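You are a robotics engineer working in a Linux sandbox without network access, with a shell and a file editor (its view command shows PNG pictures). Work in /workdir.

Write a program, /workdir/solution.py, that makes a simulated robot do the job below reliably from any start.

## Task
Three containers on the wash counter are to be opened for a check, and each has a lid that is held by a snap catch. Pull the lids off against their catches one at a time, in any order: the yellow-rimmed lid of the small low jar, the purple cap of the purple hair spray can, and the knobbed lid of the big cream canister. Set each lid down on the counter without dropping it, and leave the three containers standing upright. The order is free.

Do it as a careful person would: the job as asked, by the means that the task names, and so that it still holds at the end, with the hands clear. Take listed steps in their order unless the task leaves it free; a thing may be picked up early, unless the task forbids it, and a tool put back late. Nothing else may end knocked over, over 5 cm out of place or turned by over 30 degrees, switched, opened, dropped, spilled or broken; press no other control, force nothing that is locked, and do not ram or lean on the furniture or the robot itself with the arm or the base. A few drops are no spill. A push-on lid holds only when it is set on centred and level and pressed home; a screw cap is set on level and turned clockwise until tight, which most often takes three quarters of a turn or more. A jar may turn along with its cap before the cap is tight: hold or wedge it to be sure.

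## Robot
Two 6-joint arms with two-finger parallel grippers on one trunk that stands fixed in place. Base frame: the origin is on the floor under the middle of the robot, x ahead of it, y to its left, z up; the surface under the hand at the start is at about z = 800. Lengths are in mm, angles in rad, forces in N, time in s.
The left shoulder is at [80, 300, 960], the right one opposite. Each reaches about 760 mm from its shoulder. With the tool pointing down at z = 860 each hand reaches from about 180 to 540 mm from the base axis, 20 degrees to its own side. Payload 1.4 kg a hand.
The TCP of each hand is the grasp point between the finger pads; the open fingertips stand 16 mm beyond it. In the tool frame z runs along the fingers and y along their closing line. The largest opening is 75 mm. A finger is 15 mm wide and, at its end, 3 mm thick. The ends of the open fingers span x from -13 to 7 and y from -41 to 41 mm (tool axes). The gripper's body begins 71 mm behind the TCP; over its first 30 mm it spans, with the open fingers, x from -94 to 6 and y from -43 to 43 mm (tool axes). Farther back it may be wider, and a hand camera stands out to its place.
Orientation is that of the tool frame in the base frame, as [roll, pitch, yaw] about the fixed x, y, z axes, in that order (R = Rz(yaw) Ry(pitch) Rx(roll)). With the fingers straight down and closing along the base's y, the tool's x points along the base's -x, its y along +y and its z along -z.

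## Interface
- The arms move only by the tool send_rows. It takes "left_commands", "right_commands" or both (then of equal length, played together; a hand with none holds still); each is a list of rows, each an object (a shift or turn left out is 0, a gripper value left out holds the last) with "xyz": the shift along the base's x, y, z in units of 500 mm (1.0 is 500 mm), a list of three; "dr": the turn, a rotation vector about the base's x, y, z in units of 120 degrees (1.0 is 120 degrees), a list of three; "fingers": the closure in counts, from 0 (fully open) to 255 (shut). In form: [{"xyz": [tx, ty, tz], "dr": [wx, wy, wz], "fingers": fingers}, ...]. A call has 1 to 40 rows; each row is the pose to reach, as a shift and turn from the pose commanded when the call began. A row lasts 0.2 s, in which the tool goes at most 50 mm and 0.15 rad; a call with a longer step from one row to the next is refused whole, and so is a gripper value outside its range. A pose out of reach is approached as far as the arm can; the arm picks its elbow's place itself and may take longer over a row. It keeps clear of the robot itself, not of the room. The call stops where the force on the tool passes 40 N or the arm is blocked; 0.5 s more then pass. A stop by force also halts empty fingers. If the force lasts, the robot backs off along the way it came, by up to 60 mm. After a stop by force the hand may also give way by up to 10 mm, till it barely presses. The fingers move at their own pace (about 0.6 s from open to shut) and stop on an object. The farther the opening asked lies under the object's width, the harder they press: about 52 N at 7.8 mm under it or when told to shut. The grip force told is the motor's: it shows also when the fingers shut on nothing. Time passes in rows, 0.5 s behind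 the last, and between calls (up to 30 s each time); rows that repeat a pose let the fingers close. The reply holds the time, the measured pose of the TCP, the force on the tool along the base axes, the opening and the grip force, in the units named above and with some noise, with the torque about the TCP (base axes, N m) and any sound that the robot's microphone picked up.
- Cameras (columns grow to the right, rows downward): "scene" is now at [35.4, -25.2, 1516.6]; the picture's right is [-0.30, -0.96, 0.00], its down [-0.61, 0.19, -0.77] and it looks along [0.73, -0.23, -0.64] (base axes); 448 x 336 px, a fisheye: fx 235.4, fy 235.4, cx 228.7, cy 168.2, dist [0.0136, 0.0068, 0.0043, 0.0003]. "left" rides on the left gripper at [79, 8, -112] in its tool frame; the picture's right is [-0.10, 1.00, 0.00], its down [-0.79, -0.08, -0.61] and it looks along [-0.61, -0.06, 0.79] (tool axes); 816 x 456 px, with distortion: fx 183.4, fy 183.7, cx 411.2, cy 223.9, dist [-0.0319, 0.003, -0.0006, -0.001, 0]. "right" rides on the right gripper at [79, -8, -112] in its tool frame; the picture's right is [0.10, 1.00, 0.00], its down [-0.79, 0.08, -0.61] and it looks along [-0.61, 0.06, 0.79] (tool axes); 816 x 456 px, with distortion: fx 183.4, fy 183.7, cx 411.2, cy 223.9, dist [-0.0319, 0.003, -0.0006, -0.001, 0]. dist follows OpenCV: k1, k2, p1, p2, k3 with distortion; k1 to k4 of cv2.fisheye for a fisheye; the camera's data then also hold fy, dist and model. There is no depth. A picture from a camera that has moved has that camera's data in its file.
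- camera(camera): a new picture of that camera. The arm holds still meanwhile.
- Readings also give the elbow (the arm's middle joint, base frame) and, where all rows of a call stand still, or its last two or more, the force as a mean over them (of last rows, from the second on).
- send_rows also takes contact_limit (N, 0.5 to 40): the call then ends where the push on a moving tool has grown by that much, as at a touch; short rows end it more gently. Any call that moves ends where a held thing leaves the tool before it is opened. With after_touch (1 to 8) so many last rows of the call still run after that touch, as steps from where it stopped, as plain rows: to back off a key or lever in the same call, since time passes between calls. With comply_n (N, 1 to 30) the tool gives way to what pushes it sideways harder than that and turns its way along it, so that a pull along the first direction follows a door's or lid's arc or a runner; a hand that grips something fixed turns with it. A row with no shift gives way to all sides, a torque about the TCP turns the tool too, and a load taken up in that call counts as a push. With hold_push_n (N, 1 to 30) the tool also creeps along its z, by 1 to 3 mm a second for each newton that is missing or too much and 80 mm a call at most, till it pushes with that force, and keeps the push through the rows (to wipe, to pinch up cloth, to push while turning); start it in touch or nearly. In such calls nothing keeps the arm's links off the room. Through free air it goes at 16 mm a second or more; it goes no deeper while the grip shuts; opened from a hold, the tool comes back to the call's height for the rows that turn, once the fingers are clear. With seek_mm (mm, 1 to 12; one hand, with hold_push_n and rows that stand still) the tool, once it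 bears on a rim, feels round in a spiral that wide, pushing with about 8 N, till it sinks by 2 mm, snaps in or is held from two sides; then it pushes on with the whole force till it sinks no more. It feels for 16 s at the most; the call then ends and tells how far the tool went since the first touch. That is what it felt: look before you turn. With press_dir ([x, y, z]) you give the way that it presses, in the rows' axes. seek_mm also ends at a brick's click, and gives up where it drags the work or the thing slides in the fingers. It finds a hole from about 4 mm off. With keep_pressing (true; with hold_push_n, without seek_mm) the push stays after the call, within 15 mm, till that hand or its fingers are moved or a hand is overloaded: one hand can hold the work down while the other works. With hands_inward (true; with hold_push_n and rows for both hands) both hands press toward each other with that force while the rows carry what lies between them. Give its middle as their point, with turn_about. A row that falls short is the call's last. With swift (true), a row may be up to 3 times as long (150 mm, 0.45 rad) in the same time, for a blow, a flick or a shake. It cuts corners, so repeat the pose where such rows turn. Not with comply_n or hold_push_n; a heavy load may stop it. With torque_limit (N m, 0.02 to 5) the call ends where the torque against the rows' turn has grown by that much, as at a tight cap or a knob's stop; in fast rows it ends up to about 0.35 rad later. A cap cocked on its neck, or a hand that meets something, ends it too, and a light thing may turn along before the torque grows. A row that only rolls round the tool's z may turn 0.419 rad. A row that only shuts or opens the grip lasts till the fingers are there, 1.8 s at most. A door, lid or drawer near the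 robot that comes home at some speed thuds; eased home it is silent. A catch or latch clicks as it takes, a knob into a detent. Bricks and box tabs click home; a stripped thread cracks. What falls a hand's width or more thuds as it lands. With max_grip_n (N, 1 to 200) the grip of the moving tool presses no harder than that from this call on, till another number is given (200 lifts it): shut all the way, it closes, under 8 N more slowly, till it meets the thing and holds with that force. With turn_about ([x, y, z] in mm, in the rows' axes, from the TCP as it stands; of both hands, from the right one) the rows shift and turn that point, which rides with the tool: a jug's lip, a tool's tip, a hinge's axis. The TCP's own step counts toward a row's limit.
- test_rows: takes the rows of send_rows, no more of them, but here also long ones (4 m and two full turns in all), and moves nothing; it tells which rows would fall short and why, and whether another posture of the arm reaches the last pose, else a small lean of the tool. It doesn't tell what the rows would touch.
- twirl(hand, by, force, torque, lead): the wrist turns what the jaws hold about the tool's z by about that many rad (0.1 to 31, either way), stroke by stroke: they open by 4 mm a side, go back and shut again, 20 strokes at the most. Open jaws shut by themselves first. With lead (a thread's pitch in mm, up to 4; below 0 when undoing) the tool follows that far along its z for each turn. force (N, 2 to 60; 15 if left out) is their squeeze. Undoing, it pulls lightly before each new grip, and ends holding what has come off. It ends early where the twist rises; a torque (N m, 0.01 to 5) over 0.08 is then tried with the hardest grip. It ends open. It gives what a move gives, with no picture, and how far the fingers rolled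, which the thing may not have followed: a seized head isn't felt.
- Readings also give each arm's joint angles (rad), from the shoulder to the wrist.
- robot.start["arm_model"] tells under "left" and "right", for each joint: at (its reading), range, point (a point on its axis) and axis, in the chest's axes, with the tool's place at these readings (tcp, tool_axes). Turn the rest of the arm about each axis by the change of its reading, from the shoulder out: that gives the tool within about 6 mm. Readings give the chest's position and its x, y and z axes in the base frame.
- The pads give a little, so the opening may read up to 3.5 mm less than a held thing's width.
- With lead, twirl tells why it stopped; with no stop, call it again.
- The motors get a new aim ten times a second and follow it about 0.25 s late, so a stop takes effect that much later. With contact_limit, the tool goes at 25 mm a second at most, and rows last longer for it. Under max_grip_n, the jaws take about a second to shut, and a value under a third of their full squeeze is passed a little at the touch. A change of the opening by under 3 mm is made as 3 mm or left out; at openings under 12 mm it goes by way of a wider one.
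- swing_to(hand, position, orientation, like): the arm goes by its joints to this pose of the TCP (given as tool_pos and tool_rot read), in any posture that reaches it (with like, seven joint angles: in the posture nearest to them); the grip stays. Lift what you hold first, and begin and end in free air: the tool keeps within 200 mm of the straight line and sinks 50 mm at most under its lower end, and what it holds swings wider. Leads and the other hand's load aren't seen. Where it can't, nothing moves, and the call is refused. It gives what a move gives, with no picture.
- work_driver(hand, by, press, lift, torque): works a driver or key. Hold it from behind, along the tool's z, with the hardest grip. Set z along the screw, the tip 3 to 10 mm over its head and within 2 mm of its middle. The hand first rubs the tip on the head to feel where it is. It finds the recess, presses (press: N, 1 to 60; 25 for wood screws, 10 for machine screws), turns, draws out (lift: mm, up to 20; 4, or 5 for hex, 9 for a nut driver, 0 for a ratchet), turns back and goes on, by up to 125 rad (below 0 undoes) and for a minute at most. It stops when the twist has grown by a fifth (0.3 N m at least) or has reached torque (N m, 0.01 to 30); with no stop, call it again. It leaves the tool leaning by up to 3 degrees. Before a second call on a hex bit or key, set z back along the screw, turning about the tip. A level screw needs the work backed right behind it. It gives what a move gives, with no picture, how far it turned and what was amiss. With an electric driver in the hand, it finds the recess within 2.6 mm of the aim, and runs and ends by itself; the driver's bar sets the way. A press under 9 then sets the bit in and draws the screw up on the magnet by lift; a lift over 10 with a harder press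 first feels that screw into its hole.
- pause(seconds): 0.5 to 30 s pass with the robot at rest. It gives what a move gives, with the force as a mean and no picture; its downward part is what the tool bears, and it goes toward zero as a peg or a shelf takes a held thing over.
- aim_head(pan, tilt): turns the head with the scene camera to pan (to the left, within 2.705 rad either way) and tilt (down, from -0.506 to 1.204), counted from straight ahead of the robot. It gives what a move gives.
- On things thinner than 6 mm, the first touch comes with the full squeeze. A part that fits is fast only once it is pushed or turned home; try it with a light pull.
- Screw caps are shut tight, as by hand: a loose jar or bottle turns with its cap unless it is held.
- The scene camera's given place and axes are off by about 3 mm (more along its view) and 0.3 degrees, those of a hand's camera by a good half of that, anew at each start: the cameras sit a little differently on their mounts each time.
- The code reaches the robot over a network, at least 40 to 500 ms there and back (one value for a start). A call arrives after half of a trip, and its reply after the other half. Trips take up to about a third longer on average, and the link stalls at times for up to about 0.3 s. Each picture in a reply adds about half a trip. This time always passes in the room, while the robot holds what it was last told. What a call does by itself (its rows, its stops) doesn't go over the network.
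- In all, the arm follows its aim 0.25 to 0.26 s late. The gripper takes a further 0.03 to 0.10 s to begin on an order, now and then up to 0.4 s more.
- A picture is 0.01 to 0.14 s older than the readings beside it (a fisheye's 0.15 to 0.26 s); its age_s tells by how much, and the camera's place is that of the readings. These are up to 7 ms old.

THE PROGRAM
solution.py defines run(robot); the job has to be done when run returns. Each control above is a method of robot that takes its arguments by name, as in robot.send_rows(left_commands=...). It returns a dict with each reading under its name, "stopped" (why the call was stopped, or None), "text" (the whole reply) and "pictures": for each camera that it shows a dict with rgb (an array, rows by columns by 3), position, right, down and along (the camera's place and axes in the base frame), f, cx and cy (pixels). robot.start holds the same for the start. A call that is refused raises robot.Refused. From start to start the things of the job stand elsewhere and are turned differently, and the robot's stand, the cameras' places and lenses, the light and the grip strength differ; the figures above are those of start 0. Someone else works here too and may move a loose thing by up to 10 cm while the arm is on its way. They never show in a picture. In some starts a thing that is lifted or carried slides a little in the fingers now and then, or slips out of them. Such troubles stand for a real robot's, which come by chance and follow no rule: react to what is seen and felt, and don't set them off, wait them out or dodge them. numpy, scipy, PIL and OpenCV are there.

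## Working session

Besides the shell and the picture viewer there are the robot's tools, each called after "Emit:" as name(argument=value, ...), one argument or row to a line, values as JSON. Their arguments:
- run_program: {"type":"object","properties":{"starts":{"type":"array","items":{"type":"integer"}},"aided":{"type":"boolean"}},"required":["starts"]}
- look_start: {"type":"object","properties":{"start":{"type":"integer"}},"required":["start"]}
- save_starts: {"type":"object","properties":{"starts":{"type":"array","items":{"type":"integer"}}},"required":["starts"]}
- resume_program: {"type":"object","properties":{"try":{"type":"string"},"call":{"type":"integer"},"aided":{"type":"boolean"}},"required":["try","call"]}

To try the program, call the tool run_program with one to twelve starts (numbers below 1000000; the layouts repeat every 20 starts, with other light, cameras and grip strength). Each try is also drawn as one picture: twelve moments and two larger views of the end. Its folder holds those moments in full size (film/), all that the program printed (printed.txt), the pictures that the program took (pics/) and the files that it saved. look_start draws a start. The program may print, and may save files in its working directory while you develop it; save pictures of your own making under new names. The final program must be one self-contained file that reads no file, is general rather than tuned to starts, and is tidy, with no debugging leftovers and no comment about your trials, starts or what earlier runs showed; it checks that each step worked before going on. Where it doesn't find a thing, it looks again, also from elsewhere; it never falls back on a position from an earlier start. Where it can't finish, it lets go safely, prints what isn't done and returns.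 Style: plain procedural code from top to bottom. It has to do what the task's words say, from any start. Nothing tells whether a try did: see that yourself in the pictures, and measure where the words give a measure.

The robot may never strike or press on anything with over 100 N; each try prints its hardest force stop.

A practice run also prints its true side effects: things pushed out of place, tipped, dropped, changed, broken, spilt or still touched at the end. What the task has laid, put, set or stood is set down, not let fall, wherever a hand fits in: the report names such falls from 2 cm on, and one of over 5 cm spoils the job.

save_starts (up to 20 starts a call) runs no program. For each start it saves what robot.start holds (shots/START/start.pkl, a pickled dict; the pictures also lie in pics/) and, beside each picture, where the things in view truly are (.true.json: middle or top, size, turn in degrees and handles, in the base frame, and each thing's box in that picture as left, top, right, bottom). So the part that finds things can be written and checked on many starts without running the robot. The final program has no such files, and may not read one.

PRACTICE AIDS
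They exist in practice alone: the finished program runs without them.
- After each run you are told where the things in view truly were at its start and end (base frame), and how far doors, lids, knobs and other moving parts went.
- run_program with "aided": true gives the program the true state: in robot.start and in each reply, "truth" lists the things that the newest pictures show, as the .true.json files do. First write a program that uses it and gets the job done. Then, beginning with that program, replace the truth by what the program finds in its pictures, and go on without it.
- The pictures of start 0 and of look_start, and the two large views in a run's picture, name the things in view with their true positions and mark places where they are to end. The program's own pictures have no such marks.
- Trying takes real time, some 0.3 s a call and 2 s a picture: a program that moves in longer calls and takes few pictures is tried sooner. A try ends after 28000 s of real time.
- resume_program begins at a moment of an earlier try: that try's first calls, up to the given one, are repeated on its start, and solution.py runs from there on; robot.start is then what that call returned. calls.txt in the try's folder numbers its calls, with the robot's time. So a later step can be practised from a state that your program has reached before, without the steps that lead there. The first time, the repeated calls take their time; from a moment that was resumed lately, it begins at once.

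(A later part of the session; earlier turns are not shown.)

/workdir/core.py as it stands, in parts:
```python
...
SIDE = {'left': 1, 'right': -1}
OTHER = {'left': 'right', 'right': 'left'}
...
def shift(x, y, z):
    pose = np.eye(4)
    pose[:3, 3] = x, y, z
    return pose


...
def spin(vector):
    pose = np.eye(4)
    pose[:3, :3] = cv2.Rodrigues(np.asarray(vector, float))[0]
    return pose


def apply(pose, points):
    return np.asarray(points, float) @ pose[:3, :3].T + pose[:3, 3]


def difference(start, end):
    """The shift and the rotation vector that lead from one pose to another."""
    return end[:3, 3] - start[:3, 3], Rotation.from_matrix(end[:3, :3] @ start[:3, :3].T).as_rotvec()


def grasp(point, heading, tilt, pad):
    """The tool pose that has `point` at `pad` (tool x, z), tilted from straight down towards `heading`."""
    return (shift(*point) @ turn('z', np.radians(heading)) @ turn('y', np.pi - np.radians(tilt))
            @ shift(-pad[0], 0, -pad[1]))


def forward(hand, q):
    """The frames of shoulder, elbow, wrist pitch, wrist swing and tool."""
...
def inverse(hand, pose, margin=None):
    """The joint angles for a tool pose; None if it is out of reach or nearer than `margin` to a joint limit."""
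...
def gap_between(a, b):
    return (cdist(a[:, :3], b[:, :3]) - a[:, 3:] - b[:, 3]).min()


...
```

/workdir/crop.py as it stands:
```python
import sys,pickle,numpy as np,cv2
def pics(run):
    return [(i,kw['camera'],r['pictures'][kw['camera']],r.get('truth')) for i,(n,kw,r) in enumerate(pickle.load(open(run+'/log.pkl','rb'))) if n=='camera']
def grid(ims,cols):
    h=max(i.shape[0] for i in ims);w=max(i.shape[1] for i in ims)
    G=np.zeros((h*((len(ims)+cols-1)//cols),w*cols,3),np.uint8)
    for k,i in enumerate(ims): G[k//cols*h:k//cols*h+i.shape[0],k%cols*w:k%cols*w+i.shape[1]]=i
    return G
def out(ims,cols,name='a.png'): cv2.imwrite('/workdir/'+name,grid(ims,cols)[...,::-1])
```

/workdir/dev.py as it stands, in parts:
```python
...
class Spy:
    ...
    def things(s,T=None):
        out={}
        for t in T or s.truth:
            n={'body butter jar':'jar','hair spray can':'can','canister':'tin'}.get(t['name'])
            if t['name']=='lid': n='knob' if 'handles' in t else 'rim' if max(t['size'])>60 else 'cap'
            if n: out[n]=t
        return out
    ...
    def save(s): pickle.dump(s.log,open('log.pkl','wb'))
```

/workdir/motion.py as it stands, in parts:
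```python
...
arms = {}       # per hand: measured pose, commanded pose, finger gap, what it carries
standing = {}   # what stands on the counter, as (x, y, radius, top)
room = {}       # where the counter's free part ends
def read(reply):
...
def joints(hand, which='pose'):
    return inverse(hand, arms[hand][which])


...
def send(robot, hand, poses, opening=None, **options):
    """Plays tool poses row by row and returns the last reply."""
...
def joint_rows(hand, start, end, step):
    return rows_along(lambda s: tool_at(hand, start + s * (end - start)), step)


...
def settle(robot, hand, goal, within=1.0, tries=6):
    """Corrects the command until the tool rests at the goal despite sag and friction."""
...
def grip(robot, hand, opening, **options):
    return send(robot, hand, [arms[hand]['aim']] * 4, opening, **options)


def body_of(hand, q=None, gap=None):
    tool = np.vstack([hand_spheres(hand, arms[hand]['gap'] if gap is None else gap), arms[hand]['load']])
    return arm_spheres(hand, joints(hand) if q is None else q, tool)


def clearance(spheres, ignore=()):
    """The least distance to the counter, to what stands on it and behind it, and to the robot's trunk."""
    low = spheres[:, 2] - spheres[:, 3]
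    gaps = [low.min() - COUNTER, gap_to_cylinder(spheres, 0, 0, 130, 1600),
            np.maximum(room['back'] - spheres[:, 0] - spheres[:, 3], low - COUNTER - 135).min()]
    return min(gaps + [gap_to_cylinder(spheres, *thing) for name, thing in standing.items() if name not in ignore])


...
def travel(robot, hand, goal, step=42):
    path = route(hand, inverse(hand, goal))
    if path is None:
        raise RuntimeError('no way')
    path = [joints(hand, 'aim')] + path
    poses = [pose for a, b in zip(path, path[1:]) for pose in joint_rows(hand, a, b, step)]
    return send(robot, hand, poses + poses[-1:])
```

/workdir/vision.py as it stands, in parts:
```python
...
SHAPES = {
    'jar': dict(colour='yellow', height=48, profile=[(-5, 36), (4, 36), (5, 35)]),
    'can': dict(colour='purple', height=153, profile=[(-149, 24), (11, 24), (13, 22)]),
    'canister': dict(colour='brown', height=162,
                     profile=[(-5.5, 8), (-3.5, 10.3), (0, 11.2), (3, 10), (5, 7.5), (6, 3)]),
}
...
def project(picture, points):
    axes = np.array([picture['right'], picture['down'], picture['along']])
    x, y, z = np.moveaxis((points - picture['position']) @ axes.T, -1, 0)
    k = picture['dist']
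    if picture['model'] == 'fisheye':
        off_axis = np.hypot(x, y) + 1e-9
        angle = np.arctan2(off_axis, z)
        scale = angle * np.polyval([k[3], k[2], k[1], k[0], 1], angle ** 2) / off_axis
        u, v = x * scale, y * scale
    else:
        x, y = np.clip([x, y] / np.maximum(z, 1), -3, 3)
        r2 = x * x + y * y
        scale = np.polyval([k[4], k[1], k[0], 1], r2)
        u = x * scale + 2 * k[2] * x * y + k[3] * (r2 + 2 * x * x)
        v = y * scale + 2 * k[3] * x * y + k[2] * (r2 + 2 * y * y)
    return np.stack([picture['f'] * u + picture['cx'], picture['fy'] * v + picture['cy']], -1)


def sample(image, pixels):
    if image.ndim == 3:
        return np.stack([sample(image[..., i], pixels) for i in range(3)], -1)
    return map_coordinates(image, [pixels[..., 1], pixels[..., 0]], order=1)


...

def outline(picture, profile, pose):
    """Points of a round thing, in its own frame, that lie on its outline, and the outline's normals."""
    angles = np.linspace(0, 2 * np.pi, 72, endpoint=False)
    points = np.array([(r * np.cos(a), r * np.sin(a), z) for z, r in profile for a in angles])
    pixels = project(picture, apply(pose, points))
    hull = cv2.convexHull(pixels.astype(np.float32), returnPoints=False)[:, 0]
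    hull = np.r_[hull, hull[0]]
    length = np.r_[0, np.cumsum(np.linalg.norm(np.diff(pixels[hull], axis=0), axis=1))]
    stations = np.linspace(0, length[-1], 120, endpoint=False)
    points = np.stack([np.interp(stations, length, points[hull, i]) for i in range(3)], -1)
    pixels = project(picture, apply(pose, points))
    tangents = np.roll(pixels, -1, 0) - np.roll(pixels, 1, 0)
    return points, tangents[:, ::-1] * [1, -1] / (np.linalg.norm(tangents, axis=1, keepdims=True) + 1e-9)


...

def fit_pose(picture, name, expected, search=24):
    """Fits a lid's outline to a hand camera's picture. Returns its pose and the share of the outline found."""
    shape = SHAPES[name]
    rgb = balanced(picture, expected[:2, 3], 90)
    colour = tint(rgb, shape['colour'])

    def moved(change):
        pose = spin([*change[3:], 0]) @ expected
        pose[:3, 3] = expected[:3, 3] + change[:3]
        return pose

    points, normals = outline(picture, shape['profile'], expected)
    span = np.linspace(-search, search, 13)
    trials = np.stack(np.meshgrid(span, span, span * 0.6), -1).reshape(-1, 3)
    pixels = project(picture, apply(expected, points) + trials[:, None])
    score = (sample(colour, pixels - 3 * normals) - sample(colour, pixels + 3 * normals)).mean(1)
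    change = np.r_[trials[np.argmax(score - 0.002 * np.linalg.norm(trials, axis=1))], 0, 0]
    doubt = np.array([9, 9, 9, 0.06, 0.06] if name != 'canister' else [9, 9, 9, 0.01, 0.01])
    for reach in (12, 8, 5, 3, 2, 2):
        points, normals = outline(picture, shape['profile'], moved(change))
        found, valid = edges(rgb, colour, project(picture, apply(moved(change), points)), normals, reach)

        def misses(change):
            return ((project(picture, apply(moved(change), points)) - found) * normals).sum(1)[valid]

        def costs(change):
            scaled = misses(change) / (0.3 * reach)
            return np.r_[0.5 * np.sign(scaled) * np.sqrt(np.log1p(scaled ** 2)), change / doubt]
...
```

View /workdir/a.png

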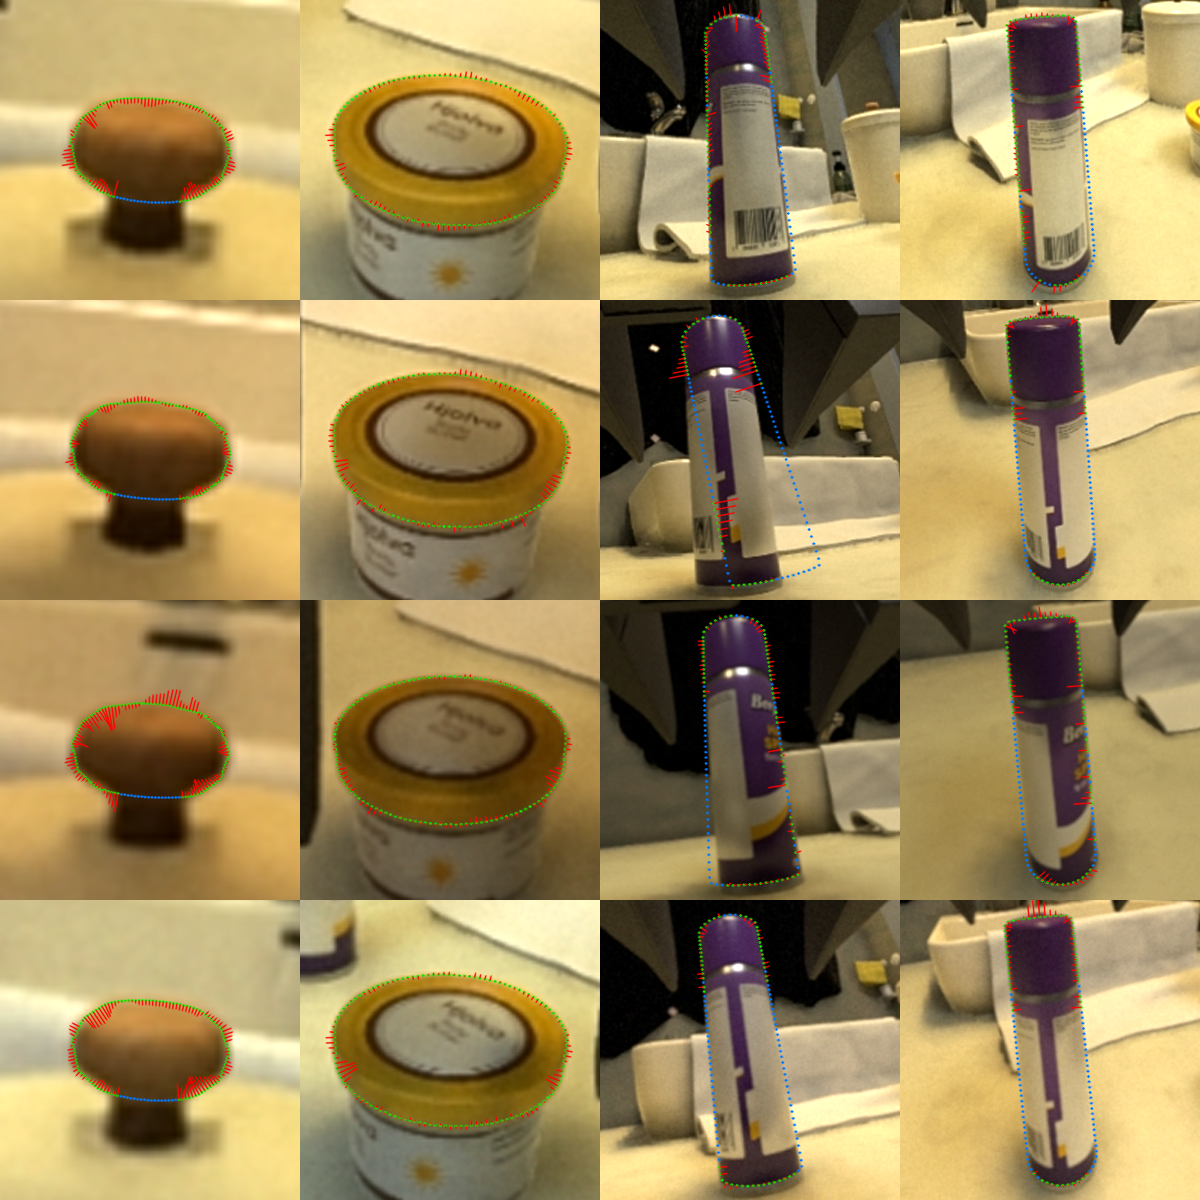

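```bash
cd /workdir && python3 - <<'E'
s=open('vision.py').read()
s=s.replace("""profile=[(-149, 24), (11, 24), (13, 22)]),""","""profile=[(-148, 24), (10, 24), (12, 23), (13, 20.5)], label=(-134, -26)),""")
s=s.replace("def outline(picture, profile, pose):","def outline(picture, shape, pose):").replace("for z, r in profile for","for z, r in shape['profile'] for").replace("shape['profile'], expected","shape, expected").replace("shape['profile'], moved","shape, moved")
s=s.replace("""    return points, tangents[:, ::-1] * [1, -1] / (np.linalg.norm(tangents, axis=1, keepdims=True) + 1e-9)""",
"""    normals = tangents[:, ::-1] * [1, -1] / (np.linalg.norm(tangents, axis=1, keepdims=True) + 1e-9)
    low, high = shape.get('label', (0, 0))
    coloured = (points[:, 2] <= low) | (points[:, 2] >= high)
    return points[coloured], normals[coloured]""").replace("length[-1], 120,","length[-1], 140,")
a=s.index("    span = np.linspace(-search");b=s.index("    for reach in (12")
s=s[:a]+"""    doubt = np.array([12, 12, 12, shape['lean'], shape['lean']])
    arms_out = points @ expected[:3, :3].T
    random = np.random.default_rng(0)
    best = 1.3 * doubt * random.standard_normal((30, 5))
    for count, width in ((2500, 5), (800, 4), (800, 3), (800, 3)):
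        trials = random.multivariate_normal(best.mean(0), np.cov(best.T) + np.diag(doubt / 8) ** 2, count)
        turns = np.c_[trials[:, 3:], np.zeros(count)]
        pixels = project(picture, expected[:3, 3] + trials[:, None, :3] + arms_out + np.cross(turns[:, None], arms_out))
        score = (sample(colour, pixels - width * normals) - sample(colour, pixels + width * normals)).mean(1)
        best = trials[np.argsort(0.005 * ((trials / doubt) ** 2).sum(1) - score)[:15]]
    change = best.mean(0)
"""+s[b:].replace("(12, 8, 5, 3, 2, 2)","(7, 4, 3, 2, 2)")
s=s.replace("height=48,","height=48, lean=0.06,").replace("height=153,","height=153, lean=0.06,").replace("height=162,","height=162, lean=0.005,").replace(", search=24","")
open('vision.py','w').write(s)
E
time python3 vt.py
cat > solution.py <<'E'
import sys
sys.path.insert(0,'/workdir')
from motion import *
from dev import Spy
def back(T,head,d,up=0): return shift(-d*np.cos(np.radians(head)),-d*np.sin(np.radians(head)),up)@T
def run(robot):
    robot=Spy(robot);rng=np.random.default_rng(1)
    try:
        read(robot.start);T=robot.things()
        jar=np.array(T['rim']['centre']);can=np.array(T['cap']['centre']);knob=np.array(T['knob']['handles'][0])
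        standing.update(jar=(*jar[:2],36,853),can=(*can[:2],24,966),tin=(*knob[:2],58,950),knob=(*knob[:2],12,970));room['back']=jar[0]+190
        park={h:grasp((300,380*SIDE[h],1000),20*SIDE[h],35,(0,0)) for h in SIDE}
        for h in SIDE: travel(robot,h,park[h])
        read(robot.aim_head(pan=0,tilt=0.85));robot.camera(camera='scene')
        def az(h,p): return np.degrees(np.arctan2(p[1]-300*SIDE[h],p[0]-60))
        for h in SIDE:
            for p,ts in ((knob,(35,60)),(jar,(10,50)),(np.r_[can[:2],920],(50,80))):
                n=0
                for k in range(300):
                    hd=az(h,p)+rng.uniform(-60,60);d=rng.uniform(40,140)
                    G=back(grasp(p,hd,rng.uniform(*ts),(0,0)),hd,d,d*rng.uniform(.1,.7));q=inverse(h,G,.1)
                    if q is None or clearance(body_of(h,q))<28 or gap_between(body_of(h,q),body_of(OTHER[h]))<40: continue
                    travel(robot,h,G);robot.camera(camera=h);n+=1
                    if n==6: break
            travel(robot,h,park[h])
    finally: robot.save()
E
```

```text
canister [11.3  0.9 -8.9] [-0.  0.] 0.86 | canister [11.4  0.2 -7.5] [-0.  0.] 0.86
jar [ 5.6  1.9 -7.6] [-0.  2.] 1.00 | jar [ 5.6  1.7 -6.5] [0.2 2.4] 1.00
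can [ 18.2  -4.3 -14.6] [-0.4  0.4] 0.69 | can [ 17.2  -3.8 -12.4] [0.1 1.3] 0.65
can [ 16.7  -2.8 -12.3] [4.5 3.6] 0.71 | can [16.6 -3.9 -9.7] [4.5 3.7] 0.66

canister [8.4 1.8 6.3] [ 0. -0.] 0.86 | canister [7.8 0.9 5.4] [-0. -0.] 0.86
jar [ 7.8  7.6 -0. ] [ 2.1 -1.7] 1.00 | jar [6.4 5.8 0.2] [ 2.3 -1. ] 1.00
can [-12.9  -5.1  17.9] [ 1.5 -1.7] 0.82 | can [-14.3  -3.6  15.8] [ 1.  -2.3] 0.73
can [ 6.6 -7.5 14.5] [0.1 0.5] 0.76 | can [ 4.9 -6.5 13.5] [0.2 0.3] 0.69

canister [12.4  7.   9.6] [-0. -0.] 0.86 | canister [10.8  8.   9. ] [-0. -0.] 0.85
jar [ 6.9 17.   2.7] [ 1.5 -2.6] 1.00 | jar [ 4.7 16.3  2. ] [ 1.4 -2.4] 1.00
can [-3.1 -2.7 11.7] [ 0.2 -0.7] 0.82 | can [-4. -2. 10.] [ 0.7 -0.1] 0.79
can [15.4 -2.2  6.4] [-0.9  2.8] 0.73 | can [13.8 -2.6  6.3] [-0.8  2.6] 0.75

canister [13.2  7.4 -9.5] [-0.  0.] 0.88 | canister [11.4  6.8 -6.6] [-0.  0.] 0.86
jar [ 5.9  6.1 -7.3] [-1.3  1.5] 1.00 | jar [ 5.5  5.8 -6. ] [-1.1  1.4] 0.98
can [  9.9  -0.2 -22.8] [-2.4  1.1] 0.78 | can [ 13.4  -0.8 -21.7] [-2.   1.2] 0.74
can [  5.4  -2.1 -19.6] [0.1 4.6] 0.55 | can [ 13.8  -2.6 -18.1] [0.3 7.5] 0.65

real	0m3.435s
user	0m3.352s
sys	0m0.220s
```

Emit:
run_program(
  starts=[39,20,42],
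  aided=true,
)

```text
start 39: the program ran to its end; ended at 134 s after 78 calls; force stops 0; side effects: none; picture: runs/011_start39/film.png
truly, at the start (base frame, mm): body butter jar middle [400.0, 0.0, 825.0], turned -90.0 degrees; hair spray can middle [432.0, 123.0, 877.0], turned -59.0 degrees; canister middle [507.0, -142.0, 869.0], turned -91.0 degrees; lid middle [432.0, 123.0, 944.0], turned -59.0 degrees; lid middle [504.0, -140.0, 945.0], turned -91.0 degrees; top right vanity drawer middle [500.0, -454.0, 678.0], slid to 0.0 (shut 0.0, open 465.0); top left vanity drawer middle [500.0, 460.0, 678.0], slid to 0.0 (shut 0.0, open 465.0); lid middle [400.0, 0.0, 848.0], turned -90.0 degrees; cleaning cloth middle [735.0, -382.0, 815.0], its own corners [[678.0, -374.0, 822.0], [762.0, -396.0, 834.0], [796.0, -313.0, 804.0], [715.0, -307.0, 813.0]], 41% lying open; towel middle [647.0, -15.0, 841.0], its own corners [[541.0, 167.0, 806.0], [534.0, -192.0, 814.0], [756.0, -195.0, 834.0], [756.0, 170.0, 832.0]], 45% lying open; second right vanity drawer middle [500.0, -454.0, 547.0], slid to 0.0 (shut 0.0, open 465.0); second left vanity drawer middle [500.0, 460.0, 547.0], slid to 0.0 (shut 0.0, open 465.0); hairbrush middle [626.0, 613.0, 820.0], turned -42.0 degrees
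truly, at the end (base frame, mm): body butter jar middle [400.0, 0.0, 825.0], turned -90.0 degrees; hair spray can middle [432.0, 123.0, 877.0], turned -59.0 degrees; canister middle [507.0, -142.0, 869.0], turned -91.0 degrees; lid middle [432.0, 123.0, 944.0], turned -59.0 degrees; lid middle [504.0, -140.0, 945.0], turned -91.0 degrees; top right vanity drawer middle [500.0, -454.0, 678.0], slid to 0.0 (shut 0.0, open 465.0); top left vanity drawer middle [500.0, 460.0, 678.0], slid to 0.0 (shut 0.0, open 465.0); lid middle [400.0, 0.0, 848.0], turned -90.0 degrees; hairbrush middle [626.0, 613.0, 820.0], turned -42.0 degrees
truly, parts that move: top right vanity drawer slides from 0 (shut) to 465 (open) mm: 0 at the start, 0 to 0 on the way, 0 at the end; top left vanity drawer slides from 0 (shut) to 465 (open) mm: 0 at the start, 0 to 0 on the way, 0 at the end; second right vanity drawer slides from 0 (shut) to 465 (open) mm: 0 at the start, 0 to 0 on the way, 0 at the end; second left vanity drawer slides from 0 (shut) to 465 (open) mm: 0 at the start, 0 to 0 on the way, 0 at the end; pop-up plug slides from 0 (shut) to 11 (open) mm: -0 at the start, -0 to -0 on the way, -0 at the end

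start 20: the program ran to its end; ended at 140 s after 78 calls; force stops 0; side effects: none; picture: runs/011_start20/film.png
truly, at the start (base frame, mm): body butter jar middle [450.0, -50.0, 825.0], turned -90.0 degrees; hair spray can middle [477.0, 119.0, 877.0], turned -12.0 degrees; canister middle [557.0, -192.0, 869.0], turned -91.0 degrees; lid middle [554.0, -190.0, 945.0], turned -91.0 degrees; lid middle [477.0, 119.0, 944.0], turned -12.0 degrees; lid middle [450.0, -50.0, 848.0], turned -90.0 degrees; top left vanity drawer middle [550.0, 410.0, 678.0], slid to 0.0 (shut 0.0, open 465.0); top right vanity drawer middle [550.0, -504.0, 678.0], slid to 0.0 (shut 0.0, open 465.0); towel middle [697.0, -65.0, 841.0], its own corners [[591.0, 117.0, 806.0], [584.0, -242.0, 814.0], [806.0, -245.0, 834.0], [806.0, 120.0, 832.0]], 45% lying open; second left vanity drawer middle [550.0, 410.0, 547.0], slid to 0.0 (shut 0.0, open 465.0); hairbrush middle [676.0, 563.0, 820.0], turned -42.0 degrees; cleaning cloth middle [785.0, -432.0, 815.0], its own corners [[728.0, -424.0, 822.0], [812.0, -446.0, 834.0], [846.0, -363.0, 804.0], [765.0, -357.0, 813.0]], 41% lying open; second right vanity drawer middle [550.0, -504.0, 547.0], slid to 0.0 (shut 0.0, open 465.0)
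truly, at the end (base frame, mm): body butter jar middle [450.0, -50.0, 825.0], turned -90.0 degrees; hair spray can middle [477.0, 119.0, 877.0], turned -12.0 degrees; canister middle [557.0, -192.0, 869.0], turned -91.0 degrees; lid middle [477.0, 119.0, 944.0], turned -12.0 degrees; lid middle [554.0, -190.0, 945.0], turned -91.0 degrees; lid middle [450.0, -50.0, 848.0], turned -90.0 degrees; top left vanity drawer middle [550.0, 410.0, 678.0], slid to 0.0 (shut 0.0, open 465.0); top right vanity drawer middle [550.0, -504.0, 678.0], slid to 0.0 (shut 0.0, open 465.0)
truly, parts that move: top left vanity drawer slides from 0 (shut) to 465 (open) mm: 0 at the start, 0 to 0 on the way, 0 at the end; top right vanity drawer slides from 0 (shut) to 465 (open) mm: 0 at the start, 0 to 0 on the way, 0 at the end; second left vanity drawer slides from 0 (shut) to 465 (open) mm: 0 at the start, 0 to 0 on the way, 0 at the end; second right vanity drawer slides from 0 (shut) to 465 (open) mm: 0 at the start, 0 to 0 on the way, 0 at the end; pop-up plug slides from 0 (shut) to 11 (open) mm: -0 at the start, -0 to -0 on the way, -0 at the end

start 42: the program ran to its end; ended at 139 s after 78 calls; force stops 0; side effects: none; picture: runs/011_start42/film.png
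truly, at the start (base frame, mm): body butter jar middle [400.0, -100.0, 825.0], turned -90.0 degrees; hair spray can middle [483.0, 157.0, 877.0], turned -46.0 degrees; canister middle [507.0, -242.0, 869.0], turned -91.0 degrees; lid middle [483.0, 157.0, 944.0], turned -46.0 degrees; lid middle [504.0, -240.0, 945.0], turned -91.0 degrees; lid middle [400.0, -100.0, 848.0], turned -90.0 degrees; top left vanity drawer middle [500.0, 360.0, 678.0], slid to 0.0 (shut 0.0, open 465.0); hairbrush middle [626.0, 513.0, 820.0], turned -42.0 degrees; second left vanity drawer middle [500.0, 360.0, 547.0], slid to 0.0 (shut 0.0, open 465.0); top right vanity drawer middle [500.0, -554.0, 678.0], slid to 0.0 (shut 0.0, open 465.0); towel middle [647.0, -115.0, 841.0], its own corners [[541.0, 67.0, 806.0], [534.0, -292.0, 814.0], [756.0, -295.0, 834.0], [756.0, 70.0, 832.0]], 45% lying open
truly, at the end (base frame, mm): body butter jar middle [400.0, -100.0, 825.0], turned -90.0 degrees; hair spray can middle [483.0, 157.0, 877.0], turned -46.0 degrees; canister middle [507.0, -242.0, 869.0], turned -91.0 degrees; lid middle [504.0, -240.0, 945.0], turned -91.0 degrees; lid middle [483.0, 157.0, 944.0], turned -46.0 degrees; lid middle [400.0, -100.0, 848.0], turned -90.0 degrees; top left vanity drawer middle [500.0, 360.0, 678.0], slid to 0.0 (shut 0.0, open 465.0); hairbrush middle [626.0, 513.0, 820.0], turned -42.0 degrees; top right vanity drawer middle [500.0, -554.0, 678.0], slid to 0.0 (shut 0.0, open 465.0)
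truly, parts that move: top left vanity drawer slides from 0 (shut) to 465 (open) mm: 0 at the start, 0 to 0 on the way, 0 at the end; second left vanity drawer slides from 0 (shut) to 465 (open) mm: 0 at the start, 0 to 0 on the way, 0 at the end; top right vanity drawer slides from 0 (shut) to 465 (open) mm: 0 at the start, 0 to 0 on the way, 0 at the end; pop-up plug slides from 0 (shut) to 11 (open) mm: -0 at the start, -0 to -0 on the way, -0 at the end
```

```bash
cd /workdir && cat > cal.py <<'E'
from vision import *
from crop import *
from dev import Spy
import pickle
def readpose(r,h):
    P=shift(*r[h+'_tool_pos']);P[:3,:3]=Rotation.from_euler('xyz',r[h+'_tool_rot']).as_matrix();return P
obs=[]
for s in (39,20,42):
    L=pickle.load(open(f'runs/011_start{s}/log.pkl','rb'));T=None
    for n,kw,r in L:
        if 'left_tool_pos' in r: last=r
        if n!='camera': continue
        h=kw['camera']
        if h=='scene': T=Spy.things(None,r['truth']);continue
        pic=r['pictures'][h];P=readpose(last,h)
        for name,t in (('canister','knob'),('jar','rim'),('can','cap')):
            E=shift(*T[t]['centre'][:2],800+SHAPES[name]['height'])
            v=E[:3,3]-pic['position']
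            if np.linalg.norm(v)>330 or v@pic['along']/np.linalg.norm(v)<.8: continue
            F,q=fit_pose(pic,name,E)
            obs.append(dict(s=s,h=h,name=name,E=E,F=F,q=q,P=P,pic=pic,dbg=fit_pose.dbg))
pickle.dump(obs,open('obs.pkl','wb'))
print(len(obs),np.round(sorted(o['q'] for o in obs),2).tolist())
E
python3 cal.py
cat > cal2.py <<'E'
from vision import *
import pickle,dev
obs=[o for o in pickle.load(open('obs.pkl','rb')) if o['q']>.55]
keys=sorted({(o['s'],o['h']) for o in obs});names=list(SHAPES)
def res(x,mode,show=False):
    out=[];sc=x[:3];dz=x[3:6];flex=x[6:9]
    for o in obs:
        k=keys.index((o['s'],o['h']));y=x[9+12*k:21+12*k];i=names.index(o['name'])
        q=inverse(o['h'],o['P']);fr=forward(o['h'],q)
        arm=[np.hypot(*(fr[4][:2,3]-fr[j][:2,3]))/1000 for j in range(3)]
        d=y[:6].copy()
        if mode>=1: d[1:4]+=flex*arm
        Tt=forward(o['h'],q+d)[-1]
        if mode>=2: Tt=Tt@shift(*y[6:9])
        C=Tt@np.linalg.inv(o['P']);F=o['F'].copy();F[:3,3]=o['pic']['position']+(F[:3,3]-o['pic']['position'])*(1+sc[i]);F=C@F
        e=F[:3,3]-o['E'][:3,3]-[0,0,dz[i]];a=np.degrees(F[:2,2])*(o['name']!='canister')
        out.append(np.r_[e,a])
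    out=np.array(out)
    if show: return out
    return np.r_[(out/[2,2,2,1.5,1.5]).ravel(),sc/.05,dz/[.3,2,2],flex/.1,(x[9:].reshape(-1,12)/([.05]*6+[2]*3+[1]*3)).ravel()]
for mode in (0,1,2):
    x=least_squares(res,np.zeros(9+12*len(keys)),args=(mode,),loss='soft_l1',max_nfev=15).x
    r=res(x,mode,True);print('mode',mode,'scale%',x[:3]*100,'dz',x[3:6],'flex',x[6:9]*1000,'rms',r.std(0),'mad',np.median(abs(r),0)*1.48)
    if mode!=1:
        for k,key in enumerate(keys): print('  ',key,np.degrees(x[9+12*k:15+12*k]),x[15+12*k:18+12*k])
for n in names: print(n,r[[o['name']==n for o in obs]].std(0))
print('raw',np.std([o['F'][:3,3]-o['E'][:3,3] for o in obs],0))
E
time python3 cal2.py
```

```text
116 [0.24, 0.28, 0.39, 0.41, 0.44, 0.48, 0.49, 0.52, 0.53, 0.57, 0.61, 0.61, 0.62, 0.63, 0.65, 0.65, 0.66, 0.66, 0.66, 0.66, 0.67, 0.67, 0.67, 0.68, 0.68, 0.68, 0.68, 0.68, 0.69, 0.69, 0.69, 0.69, 0.69, 0.7, 0.71, 0.71, 0.72, 0.72, 0.72, 0.73, 0.74, 0.74, 0.74, 0.74, 0.75, 0.75, 0.75, 0.75, 0.76, 0.76, 0.78, 0.78, 0.78, 0.78, 0.78, 0.79, 0.79, 0.79, 0.8, 0.81, 0.81, 0.81, 0.81, 0.81, 0.82, 0.82, 0.82, 0.82, 0.84, 0.84, 0.84, 0.84, 0.84, 0.84, 0.85, 0.85, 0.85, 0.86, 0.86, 0.86, 0.87, 0.89, 0.91, 0.92, 0.93, 0.93, 0.94, 0.94, 0.96, 0.96, 0.96, 0.96, 0.96, 0.97, 0.99, 0.99, 0.99, 0.99, 1.0, 1.0, 1.0, 1.0, 1.0, 1.0, 1.0, 1.0, 1.0, 1.0, 1.0, 1.0, 1.0, 1.0, 1.0, 1.0, 1.0, 1.0]
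mode 0 scale% [-4.8 -3.5 -2.2] dz [-0.1 -1.7 -1.4] flex [-0.  0.  0.] rms [3.9 3.5 3.  1.2 1. ] mad [3.1 2.7 3.3 0.7 0.4]
   (20, 'left') [ 0.3  2.1 -1.1  1.4  1.3 -0.2] [ 0. -0.  0.]
   (20, 'right') [-1.2 -0.3  0.1  1.2  1.7  1.3] [ 0. -0. -0.]
   (39, 'left') [-0.7 -0.1  0.2 -0.1  2.7 -3. ] [ 0. -0. -0.]
   (39, 'right') [-0.1  2.3 -1.   1.8 -2.1 -3.4] [ 0.  0. -0.]
   (42, 'left') [-0.6 -0.8  1.6 -3.1 -0.2  0.8] [ 0. -0.  0.]
   (42, 'right') [-1.6  1.1 -0.4  2.1  1.5  3.6] [0. 0. 0.]
mode 1 scale% [-4.5 -2.8 -2. ] dz [ 0.1 -3.2 -4.3] flex [50.4 30.2 -5.9] rms [3.8 3.5 2.6 1.2 1.1] mad [3.2 2.6 2.6 0.5 0.6]
mode 2 scale% [-4.7 -2.9 -2.4] dz [ 0.1 -2.9 -4.5] flex [ 47.8  57.9 -48.7] rms [3.4 2.9 2.2 1.2 1.1] mad [2.6 2.6 2.3 0.6 0.4]
   (20, 'left') [ 0.1 -0.3 -1.1  1.6  1.5 -0.6] [-0.3  0.6  6.7]
   (20, 'right') [-1.5 -1.5 -0.5  0.6  1.4  1.8] [ 1.7  4.  -1.3]
   (39, 'left') [-1.2 -0.8 -0.4 -0.7  2.7 -3. ] [-1.9  4.2 -2.8]
   (39, 'right') [-0.3  1.2 -1.6  1.9 -1.7 -3.8] [-2.5 -0.1  0.2]
   (42, 'left') [-0.6 -1.9  1.2 -3.6  0.4  0.5] [-2.7 -2.4 -2.9]
   (42, 'right') [-1.6 -0.8 -0.2  1.4  1.2  3.6] [-0.9  0.9  1.5]
jar [2.3 2.  1.8 1.  0.7]
can [1.9 2.3 2.4 1.5 1.7]
canister [5.2 4.1 2.5 0.  0. ]
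raw [ 6.4 11.8 11.1]
real	0m50.635s
user	0m54.017s
sys	0m0.100s
```

```bash
cd /workdir && cat > cal3.py <<'E'
from vision import *
import pickle,dev
obs=[o for o in pickle.load(open('obs.pkl','rb')) if o['q']>.6]
keys=sorted({(o['s'],o['h']) for o in obs});names=list(SHAPES)
rows=[];rhs=[];tag=[]
N=15+6*len(keys)
for o in obs:
    k=keys.index((o['s'],o['h']));i=names.index(o['name']);q=inverse(o['h'],o['P']);fr=forward(o['h'],q)
    loc=np.linalg.inv(o['P'])@o['F'];f=lambda q:(lambda F:np.r_[F[:3,3],np.degrees(F[:2,2])])(forward(o['h'],q)[-1]@loc)
    J=np.array([(f(q+d)-f(q))/1e-4 for d in 1e-4*np.eye(6)]).T
    v=o['F'][:3,3]-o['pic']['position'];d=np.linalg.norm(v)
    A=np.zeros((5,N));A[:3,i]=v;A[:3,3+i]=v*d/183/[36,40,11][i];A[2,6+i]=-1
    arm=[np.hypot(*(fr[4][:2,3]-fr[j][:2,3]))/1000 for j in range(3)]
    A[:,9:12]=J[:,1:4]*arm;A[:3,12:15]=o['P'][:3,:3];A[:,15+6*k:21+6*k]=J
    b=np.r_[o['E'][:3,3],0,0]-f(q)
    u=v/d;W=np.zeros((5,5));W[:3,:3]=(np.eye(3)-np.outer(u,u))/1.8+np.outer(u,u)/(d/200)**2/[1.5,2,3.5][i];W[3,3]=W[4,4]=(i!=2)/1.2
    rows.append(W@A);rhs.append(W@b);tag.append((A,b,u,d,i))
for name,sig in (('scale',[.05]*3+[1e-4]*3+[.3,2,2]+[1e-4]*3+[1e-3]*3),('scale+bias',[.05]*3+[1]*3+[.3,2,2]+[1e-4]*3+[1e-3]*3),('all',[.05]*3+[1]*3+[.3,2,2]+[.05]*3+[5]*3),('scale+flex+tool',[.05]*3+[1e-4]*3+[.3,2,2]+[.05]*3+[5]*3)):
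    A=np.vstack(rows+[np.diag(1/np.r_[sig,[.04]*(N-15)])]);b=np.r_[np.concatenate(rhs),np.zeros(N)];w=np.ones(len(b))
    for it in range(10):
        x=np.linalg.lstsq(A*w[:,None],b*w,rcond=None)[0];r=A@x-b;w=(1+r**2/4)**-.5
    sd=np.sqrt(np.diag(np.linalg.inv(A.T@A)))
    print(name,'cost',np.log1p(r**2/4).sum().round(1),'scale%',x[:3]*100,sd[:3]*100,'bias/10px',x[3:6]*10,'dz',x[6:9],'flex',x[9:12]*1000,'tool',x[12:15],sd[12:15])
for i in range(3): print(names[i],[(int(d),round(u@(A@x-b)[:3],1)) for A,b,u,d,j in sorted(tag,key=lambda t:t[3]) if j==i].__repr__().replace('np.float64',''))
E
python3 cal3.py
python3 - <<'E'
import pickle,sys
sys.path.insert(0,'/workdir')
from crop import *
L=pickle.load(open('/workdir/runs/005_start7/log.pkl','rb'))
ims=[]
for t,r in L:
    if 'taken' in r:
        for h,p in r['pictures'].items():
            if h=='right': ims.append((r['right_finger_gap'],p['rgb']))
print([g for g,_ in ims])
k=[i for i,(g,_) in enumerate(ims) if 69<g<72][0]
out([cv2.resize(ims[j][1][140:270,330:490][::-1,::-1],None,fx=4,fy=4,interpolation=cv2.INTER_CUBIC) for j in (k-1,k)],2)
E
```

```text
scale cost 137.9 scale% [-4.4 -3.5 -2.2] [0.2 0.2 0.4] bias/10px [-0. -0. -0.] dz [-0.1 -1.  -0.5] flex [0. 0. 0.] tool [-0.  0. -0.] [0. 0. 0.]
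scale+bias cost 136.9 scale% [-1.5 -2.3 -0.6] [1.2 1.6 3.2] bias/10px [-7.3 -3.8 -1.2] dz [-0.1 -0.9 -0.5] flex [0. 0. 0.] tool [-0.  0. -0.] [0. 0. 0.]
all cost 125.0 scale% [-4.3 -3.4 -2.3] [1.8 1.9 3.3] bias/10px [-3.  -2.5 -0.9] dz [ 0.1 -2.6 -3.4] flex [ 40.8  53.4 -33.8] tool [-2.2  1.7  2.1] [1.2 0.5 1.4]
scale+flex+tool cost 125.1 scale% [-5.8 -4.4 -3.7] [0.6 0.6 0.7] bias/10px [-0. -0. -0.] dz [ 0.1 -2.6 -3.4] flex [ 39.9  54.4 -31.3] tool [-2.7  1.7  2.5] [1.  0.5 1.4]
jar [(216, (0.3)), (219, (1.6)), (221, (-0.5)), (221, (-2.4)), (223, (0.3)), (224, (2.4)), (227, (4.4)), (228, (-0.6)), (228, (-0.9)), (229, (-2.8)), (230, (-2.4)), (231, (0.9)), (233, (5.6)), (245, (4.7)), (246, (-2.6)), (249, (-3.2)), (251, (1.3)), (257, (-2.8)), (262, (1.0)), (278, (-2.0)), (278, (-2.9)), (280, (-0.1)), (282, (2.8)), (282, (-0.3)), (283, (-1.3)), (285, (-2.7)), (286, (-0.7)), (287, (5.5)), (289, (-1.4)), (293, (1.4)), (294, (-0.3)), (296, (-4.8)), (301, (-3.0)), (302, (-3.4)), (302, (1.6)), (308, (2.1)), (314, (2.1)), (323, (4.9)), (335, (2.4))]
can [(209, (-1.6)), (211, (-5.9)), (211, (-4.2)), (212, (-0.4)), (212, (1.8)), (216, (2.6)), (217, (-5.0)), (218, (2.3)), (221, (0.8)), (222, (-0.3)), (224, (6.2)), (224, (-1.0)), (224, (1.5)), (224, (-3.7)), (225, (0.8)), (226, (2.6)), (229, (-5.7)), (229, (6.2)), (231, (2.0)), (259, (-0.8)), (260, (2.7)), (261, (-3.6)), (261, (3.2)), (262, (0.5)), (264, (-3.0)), (264, (2.3)), (271, (0.3)), (272, (-3.9)), (273, (-3.2)), (274, (-9.7)), (280, (-1.3)), (280, (3.9)), (280, (3.8)), (280, (0.7))]
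canister [(213, (-15.0)), (219, (-1.8)), (224, (0.5)), (224, (-4.8)), (227, (-4.8)), (229, (1.5)), (230, (4.2)), (231, (6.8)), (236, (13.6)), (238, (4.9)), (240, (9.2)), (242, (10.9)), (242, (6.1)), (246, (-1.1)), (250, (11.5)), (255, (-13.4)), (261, (6.0)), (262, (-8.2)), (263, (-1.3)), (264, (-8.7)), (264, (-6.1)), (265, (-7.1)), (269, (-7.4)), (270, (13.3)), (273, (-2.8)), (274, (-9.3)), (274, (-0.4)), (275, (-5.4)), (277, (11.0)), (278, (10.7)), (279, (-1.6)), (286, (2.7)), (300, (-6.7))]
[74.9, 74.9, 74.9, 74.9, 74.9]Traceback (most recent call last):
  File "<stdin>", line 11, in <module>
IndexError: list index out of range
```

View /workdir/a.png

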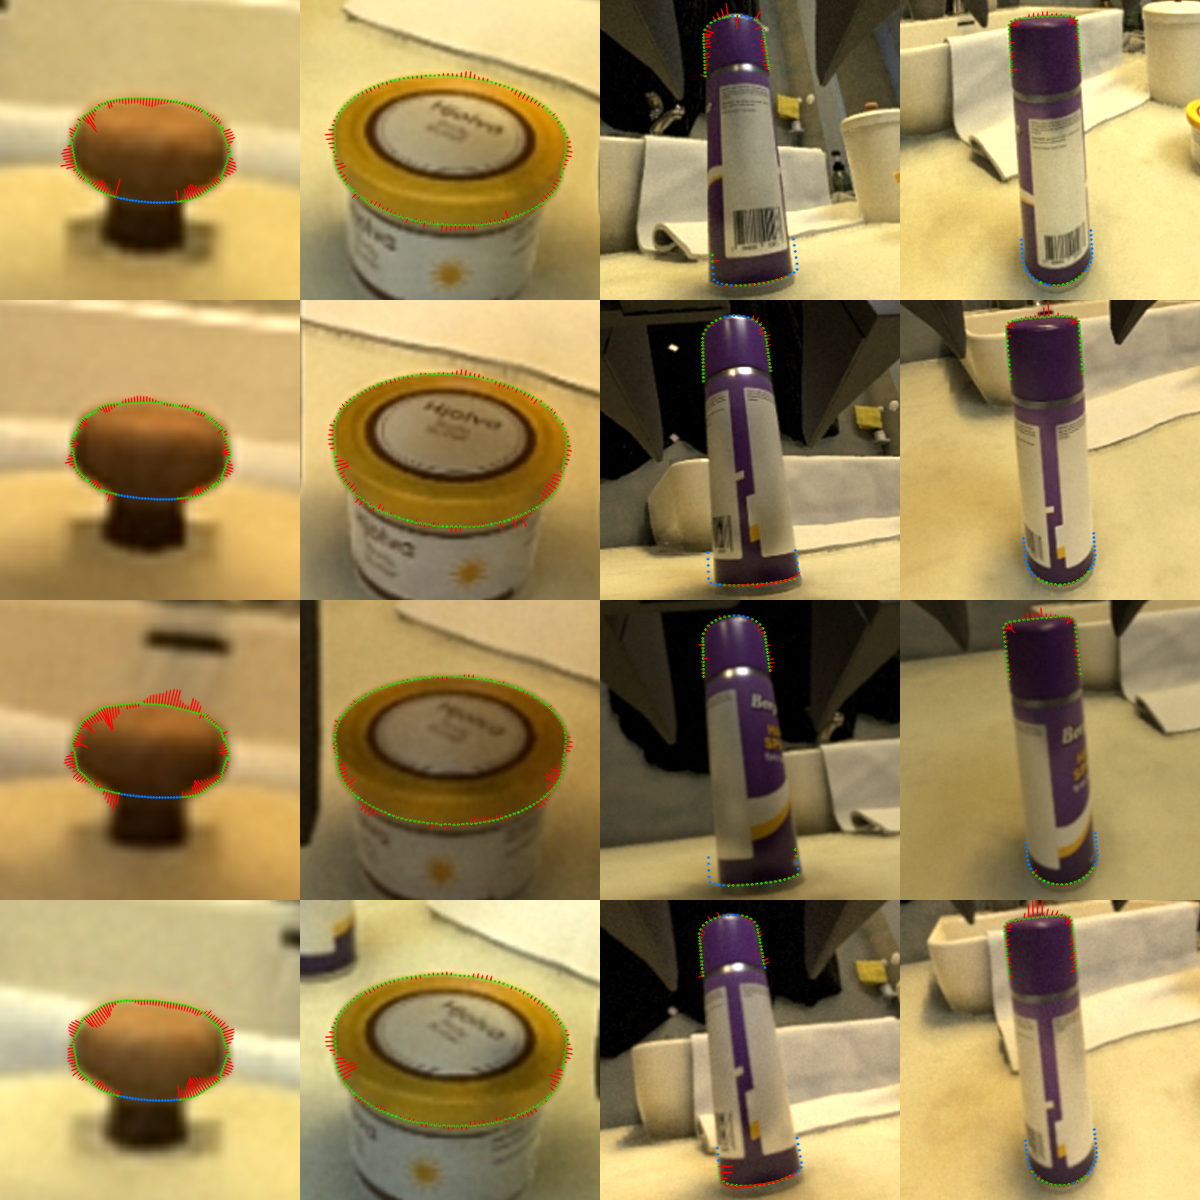

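```bash
cd /workdir && cat > shp.py <<'E'
from vision import *
from crop import *
from dev import Spy
import pickle
obs=[o for o in pickle.load(open('obs.pkl','rb')) if o['q']>.65 and np.linalg.norm(o['F'][:3,3]-o['pic']['position'])<232][::2]
for s in (12,21,36,25):
    P=pics(f'runs/010_start{s}');T=Spy.things(None,P[0][3])
    for k,n,t in ((2,'canister','knob'),(4,'jar','rim'),(6,'can','cap'),(8,'can','cap')):
        F,q=fit_pose(P[k][2],n,shift(*T[t]['centre'][:2],800+SHAPES[n]['height']));obs.append(dict(name=n,F=F,pic=P[k][2],dbg=fit_pose.dbg))
A=np.linspace(0,2*np.pi,72,endpoint=False)
mk={'jar':(lambda p:[(p[0],p[1]),(p[2],34.7),(5,p[3])],[-4.5,34,3.5,33.5]),
    'can':(lambda p:[(-143.5,p[0]),(p[1],p[2]),(13,p[3])],[23.4,10,23,20]),
    'canister':(lambda p:[(p[0],p[1]),(p[2],p[3]),(p[4],11),(p[5],p[6]),(5.5,p[7])],[-5.5,7,-3.5,10,0.5,4,9.5,6])}
for n,(f,p0) in mk.items():
    O=[o for o in obs if o['name']==n];m=len(p0)
    def res(x):
        pts=np.array([(r*np.cos(a),r*np.sin(a),z) for z,r in f(x[:m]) for a in A]);out=[]
        for o,c in zip(O,x[m:].reshape(-1,5)):
            _,found,v,nr=o['dbg'];F=spin([*c[3:]/100,0])@o['F'];F[:3,3]=o['F'][:3,3]+c[:3]
            out.append(((project(o['pic'],apply(F,pts))@nr[v].T).max(0)-(found[v]*nr[v]).sum(1)))
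        return np.r_[np.concatenate(out),(x[m:].reshape(-1,5)/[50,50,50,*[3 if n!='canister' else .3]*2]).ravel()*.3,(x[:m]-p0)*.1]
    r=least_squares(res,np.r_[p0,np.zeros(5*len(O))],loss='cauchy',f_scale=.4,max_nfev=25)
    print(n,len(O),np.array(f(r.x[:m])).round(1).tolist(),'mad',np.median(abs(r.fun)).round(3))
E
time python3 shp.py
```

```text
jar 10 [[-2.0, 34.6], [3.5, 34.7], [5.0, 34.9]] mad 0.135
can 18 [[-143.5, 23.1], [10.9, 23.2], [13.0, 22.8]] mad 0.19
canister 7 [[-6.4, 5.8], [-3.4, 10.5], [0.5, 11.0], [3.4, 9.6], [5.5, 5.8]] mad 0.115
real	0m9.482s
user	0m13.415s
sys	0m0.402s
```

```bash
cd /workdir && cat > solution.py <<'E'
import sys
sys.path.insert(0,'/workdir')
from motion import *
from dev import Spy
def run(robot):
    robot=Spy(robot)
    try:
        read(robot.start);room['back']=900
        c=np.array([330,0,960.])
        H=grasp(c,-70,78,(-1,9));travel(robot,'left',H);grip(robot,'left',48);settle(robot,'left',H)
        P=grasp(c+[0,0,67],110,55,(-1,7));print(inverse('right',P,0))
        travel(robot,'right',grasp(c+[0,-80,70],90,55,(-1,7)));grip(robot,'right',48)
        for hd,t,ds in ((90,55,(60,50,40,30,20,10,0)),(50,40,(50,30,10,0))):
          for dz in ds:
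            G=grasp(c+[0,0,dz],hd,t,(-1,7));step,rot=difference(arms['right']['aim'],G)
            r=robot.test_rows(right_commands=[{'xyz':(step/500).tolist(),'dr':(rot/np.radians(120)).tolist()}])
            print(hd,dz,round(gap_between(body_of('left'),body_of('right',inverse('right',G))),1),r['text'][:260])
        for dz in (67,55,45,35,25):
            G=grasp(c+[0,0,dz],90,55,(-1,7));send(robot,'right',joint_rows('right',joints('right','aim'),inverse('right',G),15));grip(robot,'right',48)
            print(dz,'wanted',round(gap_between(body_of('left'),body_of('right',inverse('right',G))),1),'got',round(gap_between(body_of('left'),body_of('right')),1),difference(G,arms['right']['pose'])[0],difference(H,arms['left']['pose'])[0]);robot.camera(camera='right')
    finally: robot.save()
E
```

```text
(no output)
```

Emit:
run_program(
  starts=[21],
)

```text
start 21: the program ran to its end; ended at 45 s after 34 calls; force stops 0; side effects: none; picture: runs/012_start21/film.png
truly, at the start (base frame, mm): body butter jar middle [550.0, -150.0, 825.0], turned -90.0 degrees; hair spray can middle [601.0, 91.0, 877.0], turned 62.0 degrees; canister middle [657.0, -292.0, 869.0], turned -91.0 degrees; lid middle [550.0, -150.0, 848.0], turned -90.0 degrees; lid middle [654.0, -290.0, 945.0], turned -91.0 degrees; lid middle [601.0, 91.0, 944.0], turned 62.0 degrees; top left vanity drawer middle [650.0, 310.0, 678.0], slid to 0.0 (shut 0.0, open 465.0); second left vanity drawer middle [650.0, 310.0, 547.0], slid to 0.0 (shut 0.0, open 465.0); hairbrush middle [776.0, 463.0, 820.0], turned -42.0 degrees; towel middle [797.0, -165.0, 841.0], its own corners [[691.0, 17.0, 806.0], [684.0, -342.0, 814.0], [906.0, -345.0, 834.0], [906.0, 20.0, 832.0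]], 45% lying open; top right vanity drawer middle [650.0, -604.0, 678.0], slid to 0.0 (shut 0.0, open 465.0)
truly, at the end (base frame, mm): body butter jar middle [550.0, -150.0, 825.0], turned -90.0 degrees; hair spray can middle [601.0, 91.0, 877.0], turned 62.0 degrees; canister middle [657.0, -292.0, 869.0], turned -91.0 degrees; lid middle [601.0, 91.0, 944.0], turned 62.0 degrees; lid middle [550.0, -150.0, 848.0], turned -90.0 degrees; lid middle [654.0, -290.0, 945.0], turned -91.0 degrees
truly, parts that move: top left vanity drawer slides from 0 (shut) to 465 (open) mm: 0 at the start, 0 to 0 on the way, 0 at the end; second left vanity drawer slides from 0 (shut) to 465 (open) mm: 0 at the start, 0 to 0 on the way, 0 at the end; top right vanity drawer slides from 0 (shut) to 465 (open) mm: 0 at the start, 0 to 0 on the way, 0 at the end
[ 0.5  0.3  1.5  1.1  0.9 -1.2]
90 60 13.1 every row is in reach
90 50 7.3 every row is in reach
90 40 3.0 every row is in reach
90 30 -0.8 every row is in reach
90 20 -2.5 every row is in reach
90 10 -4.2 every row is in reach
90 0 -6.0 every row is in reach
50 50 8.4 every row is in reach
50 30 -0.0 every row is in reach
50 10 -6.7 every row is in reach
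50 0 -10.5 every row is in reach
67 wanted 17.6 got 17.3 [-1.8 -3.3 -2. ] [-1.1 -0.2 -0.6]
55 wanted 11.0 got 13.7 [ 0.4 -0.6  4.8] [-1.1 -0.2 -0.6]
45 wanted 4.8 got 6.7 [ 0.  -1.1  3. ] [-1.2 -0.2 -0.6]
35 wanted 0.8 got 2.9 [-0.3 -1.   4.3] [-1.2 -0.2 -0.6]
25 wanted -1.5 got 0.4 [ 0.3 -0.8  6. ] [-1.2  0.2 -1.3]
```

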